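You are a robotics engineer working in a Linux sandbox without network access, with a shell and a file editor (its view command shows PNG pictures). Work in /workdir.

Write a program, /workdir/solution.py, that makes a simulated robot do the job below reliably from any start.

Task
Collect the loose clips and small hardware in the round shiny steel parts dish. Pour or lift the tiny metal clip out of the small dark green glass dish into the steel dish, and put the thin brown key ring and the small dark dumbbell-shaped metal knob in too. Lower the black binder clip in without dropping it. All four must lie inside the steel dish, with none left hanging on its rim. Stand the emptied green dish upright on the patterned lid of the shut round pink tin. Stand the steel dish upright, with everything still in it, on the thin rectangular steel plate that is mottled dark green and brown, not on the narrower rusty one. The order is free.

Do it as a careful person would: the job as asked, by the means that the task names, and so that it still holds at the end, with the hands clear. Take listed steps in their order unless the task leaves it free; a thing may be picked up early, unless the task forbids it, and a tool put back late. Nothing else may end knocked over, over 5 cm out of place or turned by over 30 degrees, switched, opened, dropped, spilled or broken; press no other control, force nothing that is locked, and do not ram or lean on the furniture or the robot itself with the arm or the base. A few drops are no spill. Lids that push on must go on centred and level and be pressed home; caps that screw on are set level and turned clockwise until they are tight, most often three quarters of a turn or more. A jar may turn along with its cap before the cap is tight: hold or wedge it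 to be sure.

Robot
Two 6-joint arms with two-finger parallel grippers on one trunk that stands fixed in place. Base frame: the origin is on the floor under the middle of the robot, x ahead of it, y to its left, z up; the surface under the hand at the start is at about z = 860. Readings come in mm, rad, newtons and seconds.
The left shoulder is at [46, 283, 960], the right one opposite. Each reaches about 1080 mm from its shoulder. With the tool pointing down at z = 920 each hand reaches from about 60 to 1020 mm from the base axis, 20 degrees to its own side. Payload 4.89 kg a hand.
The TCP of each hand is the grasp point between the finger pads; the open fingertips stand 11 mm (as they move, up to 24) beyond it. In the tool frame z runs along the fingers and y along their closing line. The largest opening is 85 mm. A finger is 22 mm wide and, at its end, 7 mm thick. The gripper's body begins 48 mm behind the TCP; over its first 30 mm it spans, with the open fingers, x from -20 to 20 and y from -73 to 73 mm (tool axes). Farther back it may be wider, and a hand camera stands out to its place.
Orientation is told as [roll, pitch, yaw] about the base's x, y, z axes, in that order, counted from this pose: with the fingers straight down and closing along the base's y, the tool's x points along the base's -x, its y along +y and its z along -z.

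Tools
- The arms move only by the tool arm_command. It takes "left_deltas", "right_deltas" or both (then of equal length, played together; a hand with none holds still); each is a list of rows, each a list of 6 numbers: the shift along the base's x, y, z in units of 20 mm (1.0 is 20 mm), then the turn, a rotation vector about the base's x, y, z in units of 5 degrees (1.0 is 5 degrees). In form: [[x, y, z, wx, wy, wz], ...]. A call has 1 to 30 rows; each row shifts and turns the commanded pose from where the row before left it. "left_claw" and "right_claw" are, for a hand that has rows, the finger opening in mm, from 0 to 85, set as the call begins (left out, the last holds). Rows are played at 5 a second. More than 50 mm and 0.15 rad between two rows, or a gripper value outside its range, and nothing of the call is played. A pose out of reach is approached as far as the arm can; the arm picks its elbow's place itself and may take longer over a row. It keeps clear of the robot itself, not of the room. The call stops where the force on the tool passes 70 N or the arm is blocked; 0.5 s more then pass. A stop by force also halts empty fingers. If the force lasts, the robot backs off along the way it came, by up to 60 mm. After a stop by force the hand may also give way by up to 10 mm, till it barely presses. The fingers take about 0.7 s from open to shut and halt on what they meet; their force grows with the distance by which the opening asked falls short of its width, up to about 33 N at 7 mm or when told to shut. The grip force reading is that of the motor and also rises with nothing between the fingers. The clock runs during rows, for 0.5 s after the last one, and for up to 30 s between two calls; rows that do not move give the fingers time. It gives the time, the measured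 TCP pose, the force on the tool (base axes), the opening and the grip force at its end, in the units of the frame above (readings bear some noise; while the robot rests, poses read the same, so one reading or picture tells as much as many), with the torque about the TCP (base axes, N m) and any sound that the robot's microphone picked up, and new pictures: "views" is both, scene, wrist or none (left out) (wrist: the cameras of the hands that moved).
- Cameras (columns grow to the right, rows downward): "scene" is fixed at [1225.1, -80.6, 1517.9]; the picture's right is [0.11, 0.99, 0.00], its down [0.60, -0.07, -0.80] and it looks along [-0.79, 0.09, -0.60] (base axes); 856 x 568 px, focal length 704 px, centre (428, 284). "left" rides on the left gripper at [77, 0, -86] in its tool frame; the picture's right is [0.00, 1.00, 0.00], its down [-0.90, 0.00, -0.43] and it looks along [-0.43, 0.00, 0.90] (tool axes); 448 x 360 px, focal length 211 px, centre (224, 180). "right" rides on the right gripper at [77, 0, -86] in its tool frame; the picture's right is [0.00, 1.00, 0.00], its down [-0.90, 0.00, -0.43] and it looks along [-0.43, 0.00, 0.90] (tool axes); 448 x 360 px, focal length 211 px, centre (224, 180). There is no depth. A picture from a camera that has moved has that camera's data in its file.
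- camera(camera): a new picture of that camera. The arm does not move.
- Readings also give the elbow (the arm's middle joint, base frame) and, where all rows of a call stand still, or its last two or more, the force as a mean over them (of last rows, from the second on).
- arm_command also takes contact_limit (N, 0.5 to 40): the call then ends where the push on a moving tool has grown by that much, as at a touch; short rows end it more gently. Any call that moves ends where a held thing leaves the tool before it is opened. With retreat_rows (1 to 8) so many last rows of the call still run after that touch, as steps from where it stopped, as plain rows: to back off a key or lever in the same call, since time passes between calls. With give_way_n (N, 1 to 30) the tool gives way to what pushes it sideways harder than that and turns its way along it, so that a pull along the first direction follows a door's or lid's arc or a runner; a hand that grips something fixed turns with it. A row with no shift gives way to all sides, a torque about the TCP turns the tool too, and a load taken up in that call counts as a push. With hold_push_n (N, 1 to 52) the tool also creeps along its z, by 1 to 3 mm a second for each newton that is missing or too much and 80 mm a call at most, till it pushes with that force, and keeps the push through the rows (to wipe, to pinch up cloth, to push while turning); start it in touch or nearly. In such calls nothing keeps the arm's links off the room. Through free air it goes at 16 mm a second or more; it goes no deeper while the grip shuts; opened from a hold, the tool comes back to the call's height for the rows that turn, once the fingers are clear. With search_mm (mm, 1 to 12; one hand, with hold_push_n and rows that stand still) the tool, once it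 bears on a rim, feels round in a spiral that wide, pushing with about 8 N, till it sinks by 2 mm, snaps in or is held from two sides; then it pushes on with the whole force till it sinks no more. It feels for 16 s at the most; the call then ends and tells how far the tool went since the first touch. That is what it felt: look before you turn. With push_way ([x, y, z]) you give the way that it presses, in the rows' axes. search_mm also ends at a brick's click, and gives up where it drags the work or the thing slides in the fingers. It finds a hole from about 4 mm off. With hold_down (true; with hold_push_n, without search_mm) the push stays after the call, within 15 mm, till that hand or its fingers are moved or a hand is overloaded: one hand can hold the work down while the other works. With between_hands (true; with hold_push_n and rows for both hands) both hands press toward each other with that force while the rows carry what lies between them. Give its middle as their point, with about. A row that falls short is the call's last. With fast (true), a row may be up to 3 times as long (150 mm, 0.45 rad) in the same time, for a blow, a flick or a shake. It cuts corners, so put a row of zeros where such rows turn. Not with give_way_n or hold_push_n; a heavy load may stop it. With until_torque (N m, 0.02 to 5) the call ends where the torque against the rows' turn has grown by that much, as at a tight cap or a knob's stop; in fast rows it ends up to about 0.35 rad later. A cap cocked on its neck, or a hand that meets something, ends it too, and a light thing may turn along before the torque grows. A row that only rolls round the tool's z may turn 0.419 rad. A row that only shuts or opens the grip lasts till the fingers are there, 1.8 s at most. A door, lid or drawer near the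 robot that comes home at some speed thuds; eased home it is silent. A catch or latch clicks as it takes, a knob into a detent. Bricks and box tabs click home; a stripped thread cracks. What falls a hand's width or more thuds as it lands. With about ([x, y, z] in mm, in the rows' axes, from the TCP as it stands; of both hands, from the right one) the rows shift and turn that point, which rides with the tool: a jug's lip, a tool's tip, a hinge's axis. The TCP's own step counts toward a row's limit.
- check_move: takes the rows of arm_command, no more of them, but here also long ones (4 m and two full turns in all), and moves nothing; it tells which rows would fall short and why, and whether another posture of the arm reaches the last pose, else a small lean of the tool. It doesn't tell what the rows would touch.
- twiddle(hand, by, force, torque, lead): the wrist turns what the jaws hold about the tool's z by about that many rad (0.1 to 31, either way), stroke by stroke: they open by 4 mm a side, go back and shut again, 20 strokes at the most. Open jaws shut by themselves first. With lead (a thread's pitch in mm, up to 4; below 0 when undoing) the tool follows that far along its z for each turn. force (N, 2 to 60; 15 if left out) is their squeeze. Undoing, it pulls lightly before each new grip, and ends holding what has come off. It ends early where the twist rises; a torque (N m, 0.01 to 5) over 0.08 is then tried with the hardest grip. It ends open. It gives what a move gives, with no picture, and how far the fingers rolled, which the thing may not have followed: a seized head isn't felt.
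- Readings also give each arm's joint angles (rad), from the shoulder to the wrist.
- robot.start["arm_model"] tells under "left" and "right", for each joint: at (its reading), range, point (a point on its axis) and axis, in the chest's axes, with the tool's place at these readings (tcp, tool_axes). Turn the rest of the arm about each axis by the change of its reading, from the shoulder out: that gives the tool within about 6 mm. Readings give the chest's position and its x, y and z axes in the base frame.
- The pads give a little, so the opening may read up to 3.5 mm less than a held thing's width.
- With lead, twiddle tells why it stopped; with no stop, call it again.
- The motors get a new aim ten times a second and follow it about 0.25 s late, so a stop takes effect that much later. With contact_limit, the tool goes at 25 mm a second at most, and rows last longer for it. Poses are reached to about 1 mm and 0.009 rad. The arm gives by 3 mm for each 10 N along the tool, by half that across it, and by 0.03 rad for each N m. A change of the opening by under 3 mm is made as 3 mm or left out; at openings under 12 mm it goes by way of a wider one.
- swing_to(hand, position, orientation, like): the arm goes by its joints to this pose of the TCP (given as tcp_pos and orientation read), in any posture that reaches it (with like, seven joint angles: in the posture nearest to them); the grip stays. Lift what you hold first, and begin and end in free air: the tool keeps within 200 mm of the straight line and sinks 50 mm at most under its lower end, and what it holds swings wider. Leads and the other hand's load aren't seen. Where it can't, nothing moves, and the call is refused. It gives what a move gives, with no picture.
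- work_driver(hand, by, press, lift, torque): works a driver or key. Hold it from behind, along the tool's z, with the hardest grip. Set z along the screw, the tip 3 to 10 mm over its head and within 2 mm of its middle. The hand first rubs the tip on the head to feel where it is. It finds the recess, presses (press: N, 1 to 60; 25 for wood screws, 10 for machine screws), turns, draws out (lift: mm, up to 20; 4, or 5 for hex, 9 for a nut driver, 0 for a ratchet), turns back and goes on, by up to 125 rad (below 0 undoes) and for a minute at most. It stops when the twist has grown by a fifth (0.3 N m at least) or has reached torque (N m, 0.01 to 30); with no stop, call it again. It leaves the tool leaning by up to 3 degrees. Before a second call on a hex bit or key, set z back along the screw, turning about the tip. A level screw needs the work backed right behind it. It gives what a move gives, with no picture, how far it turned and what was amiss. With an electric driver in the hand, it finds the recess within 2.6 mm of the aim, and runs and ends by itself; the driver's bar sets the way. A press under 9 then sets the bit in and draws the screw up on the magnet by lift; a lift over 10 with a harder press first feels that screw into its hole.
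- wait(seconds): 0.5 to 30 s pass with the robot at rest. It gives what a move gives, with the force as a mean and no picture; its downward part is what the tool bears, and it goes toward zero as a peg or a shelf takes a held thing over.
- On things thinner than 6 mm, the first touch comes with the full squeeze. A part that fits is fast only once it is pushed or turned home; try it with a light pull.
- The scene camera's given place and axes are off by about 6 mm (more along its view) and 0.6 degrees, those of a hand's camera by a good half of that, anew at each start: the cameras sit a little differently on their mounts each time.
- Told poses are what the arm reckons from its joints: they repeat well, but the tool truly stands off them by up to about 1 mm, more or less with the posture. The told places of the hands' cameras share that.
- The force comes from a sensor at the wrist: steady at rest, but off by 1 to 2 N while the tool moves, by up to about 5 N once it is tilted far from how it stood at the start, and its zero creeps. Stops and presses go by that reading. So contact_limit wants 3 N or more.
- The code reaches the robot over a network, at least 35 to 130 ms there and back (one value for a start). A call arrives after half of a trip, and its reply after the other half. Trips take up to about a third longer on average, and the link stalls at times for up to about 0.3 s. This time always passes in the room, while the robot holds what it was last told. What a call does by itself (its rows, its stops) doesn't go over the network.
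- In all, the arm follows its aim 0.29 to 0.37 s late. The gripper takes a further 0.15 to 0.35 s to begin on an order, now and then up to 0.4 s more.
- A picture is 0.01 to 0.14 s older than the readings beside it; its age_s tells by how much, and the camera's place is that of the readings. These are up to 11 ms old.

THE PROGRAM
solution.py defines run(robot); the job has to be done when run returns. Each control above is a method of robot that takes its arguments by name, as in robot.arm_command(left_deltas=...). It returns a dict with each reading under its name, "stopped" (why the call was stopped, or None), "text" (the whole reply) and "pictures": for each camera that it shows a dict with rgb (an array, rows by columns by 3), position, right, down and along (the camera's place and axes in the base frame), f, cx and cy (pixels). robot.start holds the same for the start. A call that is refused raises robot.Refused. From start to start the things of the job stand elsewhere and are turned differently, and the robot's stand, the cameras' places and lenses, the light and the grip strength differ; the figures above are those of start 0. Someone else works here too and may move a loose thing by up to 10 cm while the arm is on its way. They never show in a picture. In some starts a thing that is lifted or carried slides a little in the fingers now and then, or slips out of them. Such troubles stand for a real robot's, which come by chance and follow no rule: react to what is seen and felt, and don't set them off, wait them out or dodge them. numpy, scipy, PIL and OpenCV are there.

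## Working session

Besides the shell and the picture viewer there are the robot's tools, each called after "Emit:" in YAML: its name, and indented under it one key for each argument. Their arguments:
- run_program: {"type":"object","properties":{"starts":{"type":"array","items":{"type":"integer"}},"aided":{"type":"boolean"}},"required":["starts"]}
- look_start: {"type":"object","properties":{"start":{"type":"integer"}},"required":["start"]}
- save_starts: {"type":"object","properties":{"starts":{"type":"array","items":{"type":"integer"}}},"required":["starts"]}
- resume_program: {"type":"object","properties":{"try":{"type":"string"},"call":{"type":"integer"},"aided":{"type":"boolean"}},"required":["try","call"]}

Start 0 reads:
t: 0.0
left_tcp_pos: [507.5, 238.7, 1170.6]
left_orientation: [0.0, 0.0, 0.0]
left_ft_force: [0.0, 0.0, 0.0]
left_ft_torque: [0.0, 0.0, 0.0]
left_opening: 85.3
left_gripper_force: 0.1
left_joint angles: [0.105, -0.063, 0.0, 1.562, 1.497, 1.571, 0.103]
left_elbow: [32.1, 415.9, 1383.8]
right_tcp_pos: [500.6, -252.4, 1119.4]
right_orientation: [0.0, 0.0, 0.0]
right_ft_force: [0.0, 0.0, 0.0]
right_ft_torque: [0.0, 0.0, 0.0]
right_opening: 85.3
right_gripper_force: 0.0
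right_joint angles: [0.075, -0.093, 0.0, 1.719, 1.627, 1.571, 0.075]
right_elbow: [20.0, -415.8, 1383.1]
chest position: [-0.1, 0.0, 960.1]
chest axes: [[1.0, 0.0, 0.0], [0.0, 1.0, 0.0], [0.0, 0.0, 1.0]]
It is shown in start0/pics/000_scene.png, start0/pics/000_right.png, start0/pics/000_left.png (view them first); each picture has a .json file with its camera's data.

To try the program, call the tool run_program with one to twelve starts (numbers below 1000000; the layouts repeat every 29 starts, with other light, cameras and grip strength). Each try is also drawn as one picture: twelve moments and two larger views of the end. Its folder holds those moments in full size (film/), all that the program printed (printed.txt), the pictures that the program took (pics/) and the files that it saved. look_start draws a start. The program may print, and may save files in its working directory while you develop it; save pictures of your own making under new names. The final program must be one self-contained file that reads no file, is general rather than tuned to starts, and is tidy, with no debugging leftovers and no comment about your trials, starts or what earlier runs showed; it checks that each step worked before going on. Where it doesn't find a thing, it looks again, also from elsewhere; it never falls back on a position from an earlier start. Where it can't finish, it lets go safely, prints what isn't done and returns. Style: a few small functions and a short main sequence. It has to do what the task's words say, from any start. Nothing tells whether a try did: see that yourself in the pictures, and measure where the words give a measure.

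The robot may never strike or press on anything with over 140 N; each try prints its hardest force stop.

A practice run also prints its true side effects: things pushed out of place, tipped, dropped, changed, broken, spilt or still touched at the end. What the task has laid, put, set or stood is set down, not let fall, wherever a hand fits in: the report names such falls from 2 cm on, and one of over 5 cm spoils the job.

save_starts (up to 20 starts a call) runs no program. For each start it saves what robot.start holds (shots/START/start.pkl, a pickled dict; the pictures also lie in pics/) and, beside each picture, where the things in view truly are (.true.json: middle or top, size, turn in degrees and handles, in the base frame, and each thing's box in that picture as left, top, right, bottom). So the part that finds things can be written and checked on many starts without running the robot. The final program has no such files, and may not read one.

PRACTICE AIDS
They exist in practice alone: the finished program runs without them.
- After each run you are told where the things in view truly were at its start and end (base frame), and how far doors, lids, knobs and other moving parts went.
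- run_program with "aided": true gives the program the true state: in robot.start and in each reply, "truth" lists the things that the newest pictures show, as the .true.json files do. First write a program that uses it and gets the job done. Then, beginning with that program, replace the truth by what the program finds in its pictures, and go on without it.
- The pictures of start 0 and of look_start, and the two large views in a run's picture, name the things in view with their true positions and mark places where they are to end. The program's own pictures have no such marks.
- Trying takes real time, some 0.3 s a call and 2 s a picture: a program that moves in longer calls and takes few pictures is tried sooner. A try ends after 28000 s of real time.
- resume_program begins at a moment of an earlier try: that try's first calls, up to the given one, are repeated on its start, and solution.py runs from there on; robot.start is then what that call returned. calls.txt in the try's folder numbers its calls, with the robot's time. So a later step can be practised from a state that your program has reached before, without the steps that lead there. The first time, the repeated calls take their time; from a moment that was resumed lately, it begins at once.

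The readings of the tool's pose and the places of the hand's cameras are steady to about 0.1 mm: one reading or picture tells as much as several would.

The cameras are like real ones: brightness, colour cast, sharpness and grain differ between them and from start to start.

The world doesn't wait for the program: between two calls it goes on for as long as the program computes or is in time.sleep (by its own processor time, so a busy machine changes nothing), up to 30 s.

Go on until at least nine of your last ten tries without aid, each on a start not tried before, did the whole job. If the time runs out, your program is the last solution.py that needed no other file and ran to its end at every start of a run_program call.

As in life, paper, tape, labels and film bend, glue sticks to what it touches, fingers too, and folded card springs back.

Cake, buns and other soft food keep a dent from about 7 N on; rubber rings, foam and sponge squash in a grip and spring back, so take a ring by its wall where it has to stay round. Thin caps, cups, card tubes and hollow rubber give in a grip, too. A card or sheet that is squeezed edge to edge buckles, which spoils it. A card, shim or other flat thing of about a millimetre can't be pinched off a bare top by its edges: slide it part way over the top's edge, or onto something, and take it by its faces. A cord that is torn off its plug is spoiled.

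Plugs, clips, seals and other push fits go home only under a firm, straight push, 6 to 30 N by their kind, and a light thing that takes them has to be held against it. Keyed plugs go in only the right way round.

```bash
cd /workdir; ls -laR . | head -50; cat start0/pics/*.json; nproc; free -g; python3 -c "import cv2, scipy, numpy; print(cv2.__version__, scipy.__version__, numpy.__version__)"; pip list 2>/dev/null
```

```text
.:
total 16
drwxr-xr-x  4 agent agent 4096 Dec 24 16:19 .
drwxr-xr-x 22 root  root  4096 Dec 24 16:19 ..
drwxr-xr-x  2 agent agent 4096 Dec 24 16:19 pics
drwxr-xr-x  3 agent agent 4096 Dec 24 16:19 start0

./pics:
total 8
drwxr-xr-x 2 agent agent 4096 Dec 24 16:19 .
drwxr-xr-x 4 agent agent 4096 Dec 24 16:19 ..

./start0:
total 12
drwxr-xr-x 3 agent agent 4096 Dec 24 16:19 .
drwxr-xr-x 4 agent agent 4096 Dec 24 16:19 ..
drwxr-xr-x 2 agent agent 4096 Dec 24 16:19 pics

./start0/pics:
total 1276
drwxr-xr-x 2 agent agent   4096 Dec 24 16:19 .
drwxr-xr-x 3 agent agent   4096 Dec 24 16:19 ..
-rw-r--r-- 1 agent agent    189 Jan  1  1970 000_left.json
-rw-r--r-- 1 agent agent 281270 Jan  1  1970 000_left.png
-rw-r--r-- 1 agent agent    196 Jan  1  1970 000_right.json
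-rw-r--r-- 1 agent agent 232083 Jan  1  1970 000_right.png
-rw-r--r-- 1 agent agent    195 Jan  1  1970 000_scene.json
-rw-r--r-- 1 agent agent 768335 Jan  1  1970 000_scene.png
{"position": [430.4, 238.5, 1257.3], "right": [-0.0, 1.0, 0.0003], "down": [0.903, -0.0001, 0.4297], "along": [0.4297, 0.0002, -0.903], "f": 210.7, "cx": 224.0, "cy": 180.0, "age_s": 0.048}{"position": [423.2, -252.0, 1204.9], "right": [-0.0004, 1.0, -0.0004], "down": [0.9031, 0.0005, 0.4294], "along": [0.4294, -0.0002, -0.9031], "f": 210.7, "cx": 224.0, "cy": 180.0, "age_s": 0.033}{"position": [1225.1, -80.6, 1517.9], "right": [0.1095, 0.994, 0.0], "down": [0.5995, -0.0661, -0.7976], "along": [-0.7928, 0.0874, -0.6031], "f": 703.7, "cx": 428.0, "cy": 284.0, "age_s": 0.029}2
               total        used        free      shared  buff/cache   available
Mem:               3           0           3           0           0           3
Swap:              0           0           0
4.12.0 1.16.1 2.3.5
```

View /workdir/start0/pics/000_scene.png

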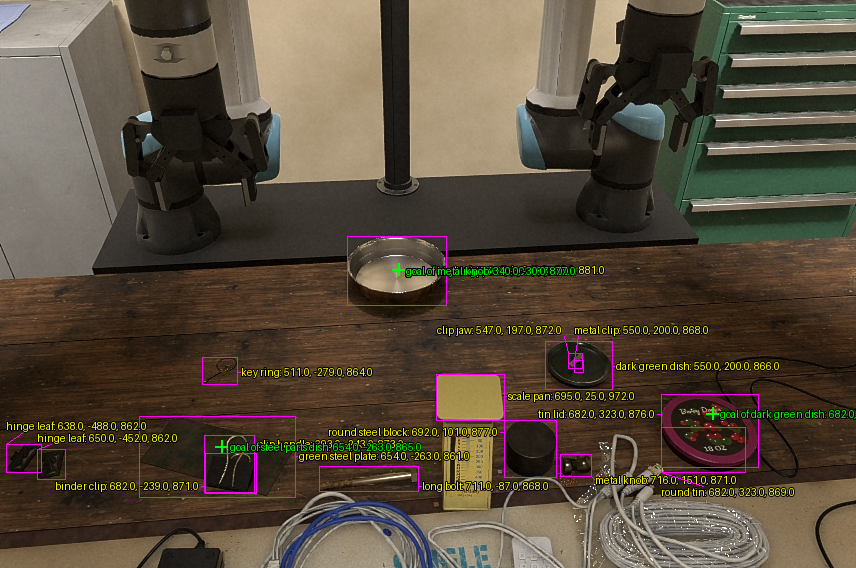

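View /workdir/start0/pics/000_right.png

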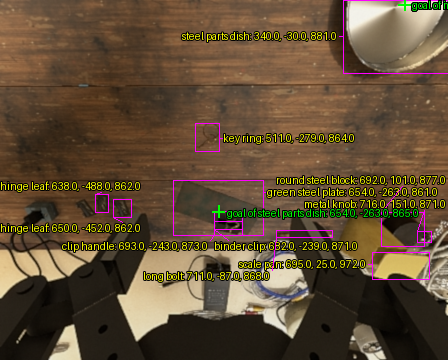

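View /workdir/start0/pics/000_left.png

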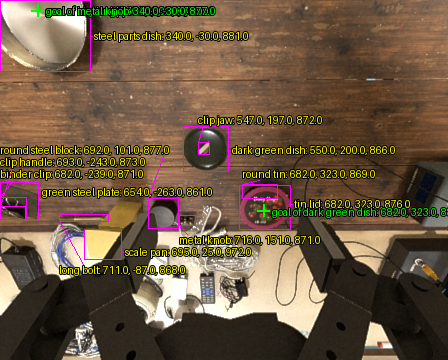

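Emit:
save_starts:
  starts: [0,1,2,3,4,5,6,7,8,9,10,11,12,13,14,15,16,17,18,19]

```text
shots/0: start.pkl, pics/000_scene.true.json, pics/000_right.true.json, pics/000_left.true.json
shots/1: start.pkl, pics/000_scene.true.json, pics/000_right.true.json, pics/000_left.true.json
shots/2: start.pkl, pics/000_scene.true.json, pics/000_right.true.json, pics/000_left.true.json
shots/3: start.pkl, pics/000_scene.true.json, pics/000_right.true.json, pics/000_left.true.json
shots/4: start.pkl, pics/000_scene.true.json, pics/000_right.true.json, pics/000_left.true.json
shots/5: start.pkl, pics/000_scene.true.json, pics/000_right.true.json, pics/000_left.true.json
shots/6: start.pkl, pics/000_scene.true.json, pics/000_right.true.json, pics/000_left.true.json
shots/7: start.pkl, pics/000_scene.true.json, pics/000_right.true.json, pics/000_left.true.json
shots/8: start.pkl, pics/000_scene.true.json, pics/000_right.true.json, pics/000_left.true.json
shots/9: start.pkl, pics/000_scene.true.json, pics/000_right.true.json, pics/000_left.true.json
shots/10: start.pkl, pics/000_scene.true.json, pics/000_right.true.json, pics/000_left.true.json
shots/11: start.pkl, pics/000_scene.true.json, pics/000_right.true.json, pics/000_left.true.json
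shots/12: start.pkl, pics/000_scene.true.json, pics/000_right.true.json, pics/000_left.true.json
shots/13: start.pkl, pics/000_scene.true.json, pics/000_right.true.json, pics/000_left.true.json
shots/14: start.pkl, pics/000_scene.true.json, pics/000_right.true.json, pics/000_left.true.json
shots/15: start.pkl, pics/000_scene.true.json, pics/000_right.true.json, pics/000_left.true.json
shots/16: start.pkl, pics/000_scene.true.json, pics/000_right.true.json, pics/000_left.true.json
shots/17: start.pkl, pics/000_scene.true.json, pics/000_right.true.json, pics/000_left.true.json
shots/18: start.pkl, pics/000_scene.true.json, pics/000_right.true.json, pics/000_left.true.json
shots/19: start.pkl, pics/000_scene.true.json, pics/000_right.true.json, pics/000_left.true.json
```

Emit:
save_starts:
  starts: [20,21,22,23,24,25,26,27,28]

```text
shots/20: start.pkl, pics/000_scene.true.json, pics/000_right.true.json, pics/000_left.true.json
shots/21: start.pkl, pics/000_scene.true.json, pics/000_right.true.json, pics/000_left.true.json
shots/22: start.pkl, pics/000_scene.true.json, pics/000_right.true.json, pics/000_left.true.json
shots/23: start.pkl, pics/000_scene.true.json, pics/000_right.true.json, pics/000_left.true.json
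shots/24: start.pkl, pics/000_scene.true.json, pics/000_right.true.json, pics/000_left.true.json
shots/25: start.pkl, pics/000_scene.true.json, pics/000_right.true.json, pics/000_left.true.json
shots/26: start.pkl, pics/000_scene.true.json, pics/000_right.true.json, pics/000_left.true.json
shots/27: start.pkl, pics/000_scene.true.json, pics/000_right.true.json, pics/000_left.true.json
shots/28: start.pkl, pics/000_scene.true.json, pics/000_right.true.json, pics/000_left.true.json
```

```bash
cd /workdir; ls -R shots/0; cat shots/0/pics/000_scene.true.json; python3 -c "
import pickle
s=pickle.load(open('shots/0/start.pkl','rb'))
for k,v in s.items():
    if k=='pictures':
        for c,p in v.items(): print(c,{a:(b if a!='rgb' else b.shape) for a,b in p.items()})
    else: print(k,repr(v))
"
```

```text
shots/0:
pics
start.pkl

shots/0/pics:
000_left.json
000_left.png
000_left.true.json
000_right.json
000_right.png
000_right.true.json
000_scene.json
000_scene.png
000_scene.true.json
{"time_s": 0.0, "things": [{"name": "binder clip", "centre": [682.0, -239.0, 871.0], "size": [50.0, 52.0, 19.0], "yaw": 73.0, "tilt": 0, "foot_top_z": [862.0, 880.0], "box": [205, 453, 256, 493]}, {"name": "steel parts dish", "centre": [340.0, -30.0, 881.0], "size": [150.0, 146.0, 42.0], "yaw": -106.0, "tilt": 0, "foot_top_z": [860.0, 902.0], "box": [347, 236, 446, 305]}, {"name": "metal clip", "centre": [550.0, 200.0, 868.0], "size": [14.0, 25.0, 6.0], "yaw": 90.0, "tilt": 0, "foot_top_z": [865.0, 871.0], "box": [574, 360, 583, 372]}, {"name": "key ring", "centre": [511.0, -279.0, 864.0], "size": [57.0, 29.0, 9.0], "yaw": -36.0, "tilt": 0, "foot_top_z": [860.0, 869.0], "box": [202, 357, 237, 384]}, {"name": "metal knob", "centre": [716.0, 151.0, 871.0], "size": [33.0, 23.0, 22.0], "yaw": 90.0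, "tilt": 0, "foot_top_z": [860.0, 882.0], "box": [560, 454, 591, 476]}, {"name": "dark green dish", "centre": [550.0, 200.0, 866.0], "size": [88.0, 86.0, 12.0], "yaw": 90.0, "tilt": 0, "foot_top_z": [860.0, 872.0], "box": [545, 341, 612, 389]}, {"name": "tin lid", "centre": [682.0, 323.0, 876.0], "size": [110.0, 110.0, 7.0], "yaw": 90.0, "tilt": 0, "foot_top_z": [872.0, 879.0], "box": [661, 394, 758, 467]}, {"name": "green steel plate", "centre": [654.0, -263.0, 861.0], "size": [171.0, 89.0, 2.0], "yaw": 62.0, "tilt": 0, "foot_top_z": [860.0, 862.0], "box": [139, 416, 295, 497]}, {"name": "clip jaw", "centre": [547.0, 197.0, 872.0], "moves": "turns", "axis": [-0.73, -0.68, 0.0], "pivot": [548.0, 201.0, 871.0], "now": -0.0, "shut_open": [0.0, 25.0], "box": [568, 353, 582, 368]}, {"name": "clip handle", "centre": [693.0, -243.0, 873.0], "moves": "turns", "axis": [-0.29, -0.96, 0.0], "pivot": [680.0, -239.0, 881.0], "now": -0.0, "shut_open": [0.0, 32.0], "box": [204, 435, 254, 492]}, {"name": "scale pan", "centre": [695.0, 25.0, 972.0], "moves": "slides", "axis": [0.0, 0.0, -1.0], "now": 0.0, "shut_open": [0.0, 20.0], "box": [436, 374, 504, 420]}, {"name": "hinge leaf", "centre": [650.0, -452.0, 862.0], "size": [24.0, 38.0, 5.0], "yaw": 98.0, "tilt": 0, "foot_top_z": [860.0, 864.0], "box": [37, 449, 65, 479]}, {"name": "round tin", "centre": [682.0, 323.0, 869.0], "size": [106.0, 104.0, 17.0], "yaw": 90.0, "tilt": 0, "foot_top_z": [860.0, 877.0], "box": [661, 427, 745, 472]}, {"name": "long bolt", "centre": [711.0, -87.0, 868.0], "size": [111.0, 19.0, 17.0], "yaw": 90.0, "tilt": 0, "foot_top_z": [860.0, 877.0], "box": [319, 466, 418, 491]}, {"name": "round steel block", "centre": [692.0, 101.0, 877.0], "size": [58.0, 58.0, 34.0], "yaw": 90.0, "tilt": 0, "foot_top_z": [860.0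, 894.0], "box": [504, 420, 556, 477]}, {"name": "hinge leaf", "centre": [638.0, -488.0, 862.0], "size": [24.0, 38.0, 5.0], "yaw": 76.0, "tilt": 0, "foot_top_z": [860.0, 864.0], "box": [6, 444, 41, 472]}]}stopped None
text 't: 0.0\nleft_tcp_pos: [507.5, 238.7, 1170.6]\nleft_orientation: [0.0, 0.0, 0.0]\nleft_ft_force: [0.0, 0.0, 0.0]\nleft_ft_torque: [0.0, 0.0, 0.0]\nleft_opening: 85.3\nleft_gripper_force: 0.1\nleft_joint angles: [0.105, -0.063, 0.0, 1.562, 1.497, 1.571, 0.103]\nleft_elbow: [32.1, 415.9, 1383.8]\nright_tcp_pos: [500.6, -252.4, 1119.4]\nright_orientation: [0.0, 0.0, 0.0]\nright_ft_force: [0.0, 0.0, 0.0]\nright_ft_torque: [0.0, 0.0, 0.0]\nright_opening: 85.3\nright_gripper_force: 0.0\nright_joint angles: [0.075, -0.093, 0.0, 1.719, 1.627, 1.571, 0.075]\nright_elbow: [20.0, -415.8, 1383.1]\nchest position: [-0.1, 0.0, 960.1]\nchest axes: [[1.0, 0.0, 0.0], [0.0, 1.0, 0.0], [0.0, 0.0, 1.0]]'
t 0.0
left_tcp_pos [507.5, 238.7, 1170.6]
left_orientation [0.0, 0.0, 0.0]
left_ft_force [0.0, 0.0, 0.0]
left_ft_torque [0.0, 0.0, 0.0]
left_opening 85.3
left_gripper_force 0.1
left_joint angles [0.105, -0.063, 0.0, 1.562, 1.497, 1.571, 0.103]
left_elbow [32.1, 415.9, 1383.8]
right_tcp_pos [500.6, -252.4, 1119.4]
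right_orientation [0.0, 0.0, 0.0]
right_ft_force [0.0, 0.0, 0.0]
right_ft_torque [0.0, 0.0, 0.0]
right_opening 85.3
right_gripper_force 0.0
right_joint angles [0.075, -0.093, 0.0, 1.719, 1.627, 1.571, 0.075]
right_elbow [20.0, -415.8, 1383.1]
chest position [-0.1, 0.0, 960.1]
chest axes [[1.0, 0.0, 0.0], [0.0, 1.0, 0.0], [0.0, 0.0, 1.0]]
scene {'position': array([1225.1,  -80.6, 1517.9]), 'right': array([0.1095, 0.994 , 0.    ]), 'down': array([ 0.5995, -0.0661, -0.7976]), 'along': array([-0.7928,  0.0874, -0.6031]), 'f': 703.7, 'cx': 428.0, 'cy': 284.0, 'age_s': 0.029, 'rgb': (568, 856, 3)}
right {'position': array([ 423.2, -252. , 1204.9]), 'right': array([-4.e-04,  1.e+00, -4.e-04]), 'down': array([9.031e-01, 5.000e-04, 4.294e-01]), 'along': array([ 4.294e-01, -2.000e-04, -9.031e-01]), 'f': 210.7, 'cx': 224.0, 'cy': 180.0, 'age_s': 0.033, 'rgb': (360, 448, 3)}
left {'position': array([ 430.4,  238.5, 1257.3]), 'right': array([-0.e+00,  1.e+00,  3.e-04]), 'down': array([ 9.030e-01, -1.000e-04,  4.297e-01]), 'along': array([ 4.297e-01,  2.000e-04, -9.030e-01]), 'f': 210.7, 'cx': 224.0, 'cy': 180.0, 'age_s': 0.048, 'rgb': (360, 448, 3)}
arm_model {'left': {'at': [0.10402, -0.0637, 0.0, 1.56137, 1.49767, 1.57132, 0.10332], 'range': [[-2.96706, 2.96706], [-1.65806, 1.95477], [0.0, 0.0], [0.03491, 2.86234], [-1.15192, 4.76475], [-2.96706, 2.96706], [-3.05433, 3.05433]], 'point': [[60.0, 420.0, 0.0], [45.7, 282.7, 0.0], [45.7, 282.7, 0.0], [32.4, 415.8, 424.1], [421.2, 375.2, 452.8], [408.1, 248.9, 452.8], [507.5, 238.6, 352.8]], 'axis': [[0.0, 0.0, -1.0], [0.1038, 0.9946, 0.0], [0.0, 0.0, 0.0], [0.1038, 0.9946, 0.0], [-0.1038, -0.9946, 0.0], [0.9946, -0.1038, 0.0], [-0.0001, -0.0005, 1.0]], 'slides': [False, False, False, False, False, False, False], 'tcp': [507.5, 238.7, 210.7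], 'tool_axes': [[-1.0, 0.0007, -0.0001], [0.0007, 1.0, 0.0005], [0.0001, 0.0005, -1.0]]}, 'right': {'at': [0.07505, -0.09268, 0.0, 1.7188, 1.62595, 1.57097, 0.07522], 'range': [[-2.96706, 2.96706], [-1.65806, 1.95477], [0.0, 0.0], [0.03491, 2.86234], [-1.15192, 4.76475], [-2.96706, 2.96706], [-3.05433, 3.05433]], 'point': [[60.0, -420.0, 0.0], [49.7, -282.4, 0.0], [49.7, -282.4, 0.0], [20.3, -416.0, 423.2], [410.6, -386.6, 401.5], [401.1, -260.0, 401.5], [500.8, -252.5, 301.4]], 'axis': [[0.0, 0.0, 1.0], [-0.075, 0.9972, 0.0], [0.0, 0.0, 0.0], [-0.075, 0.9972, 0.0], [0.075, -0.9972, 0.0], [-0.9972, -0.075, 0.0004], [-0.0003, -0.0002, -1.0]], 'slides': [False, False, False, False, False, False, False], 'tcp': [500.7, -252.5, 159.4], 'tool_axes': [[-1.0, 0.0001, 0.0003], [0.0001, 1.0, -0.0002], [-0.0003, -0.0002, -1.0]]}}
```

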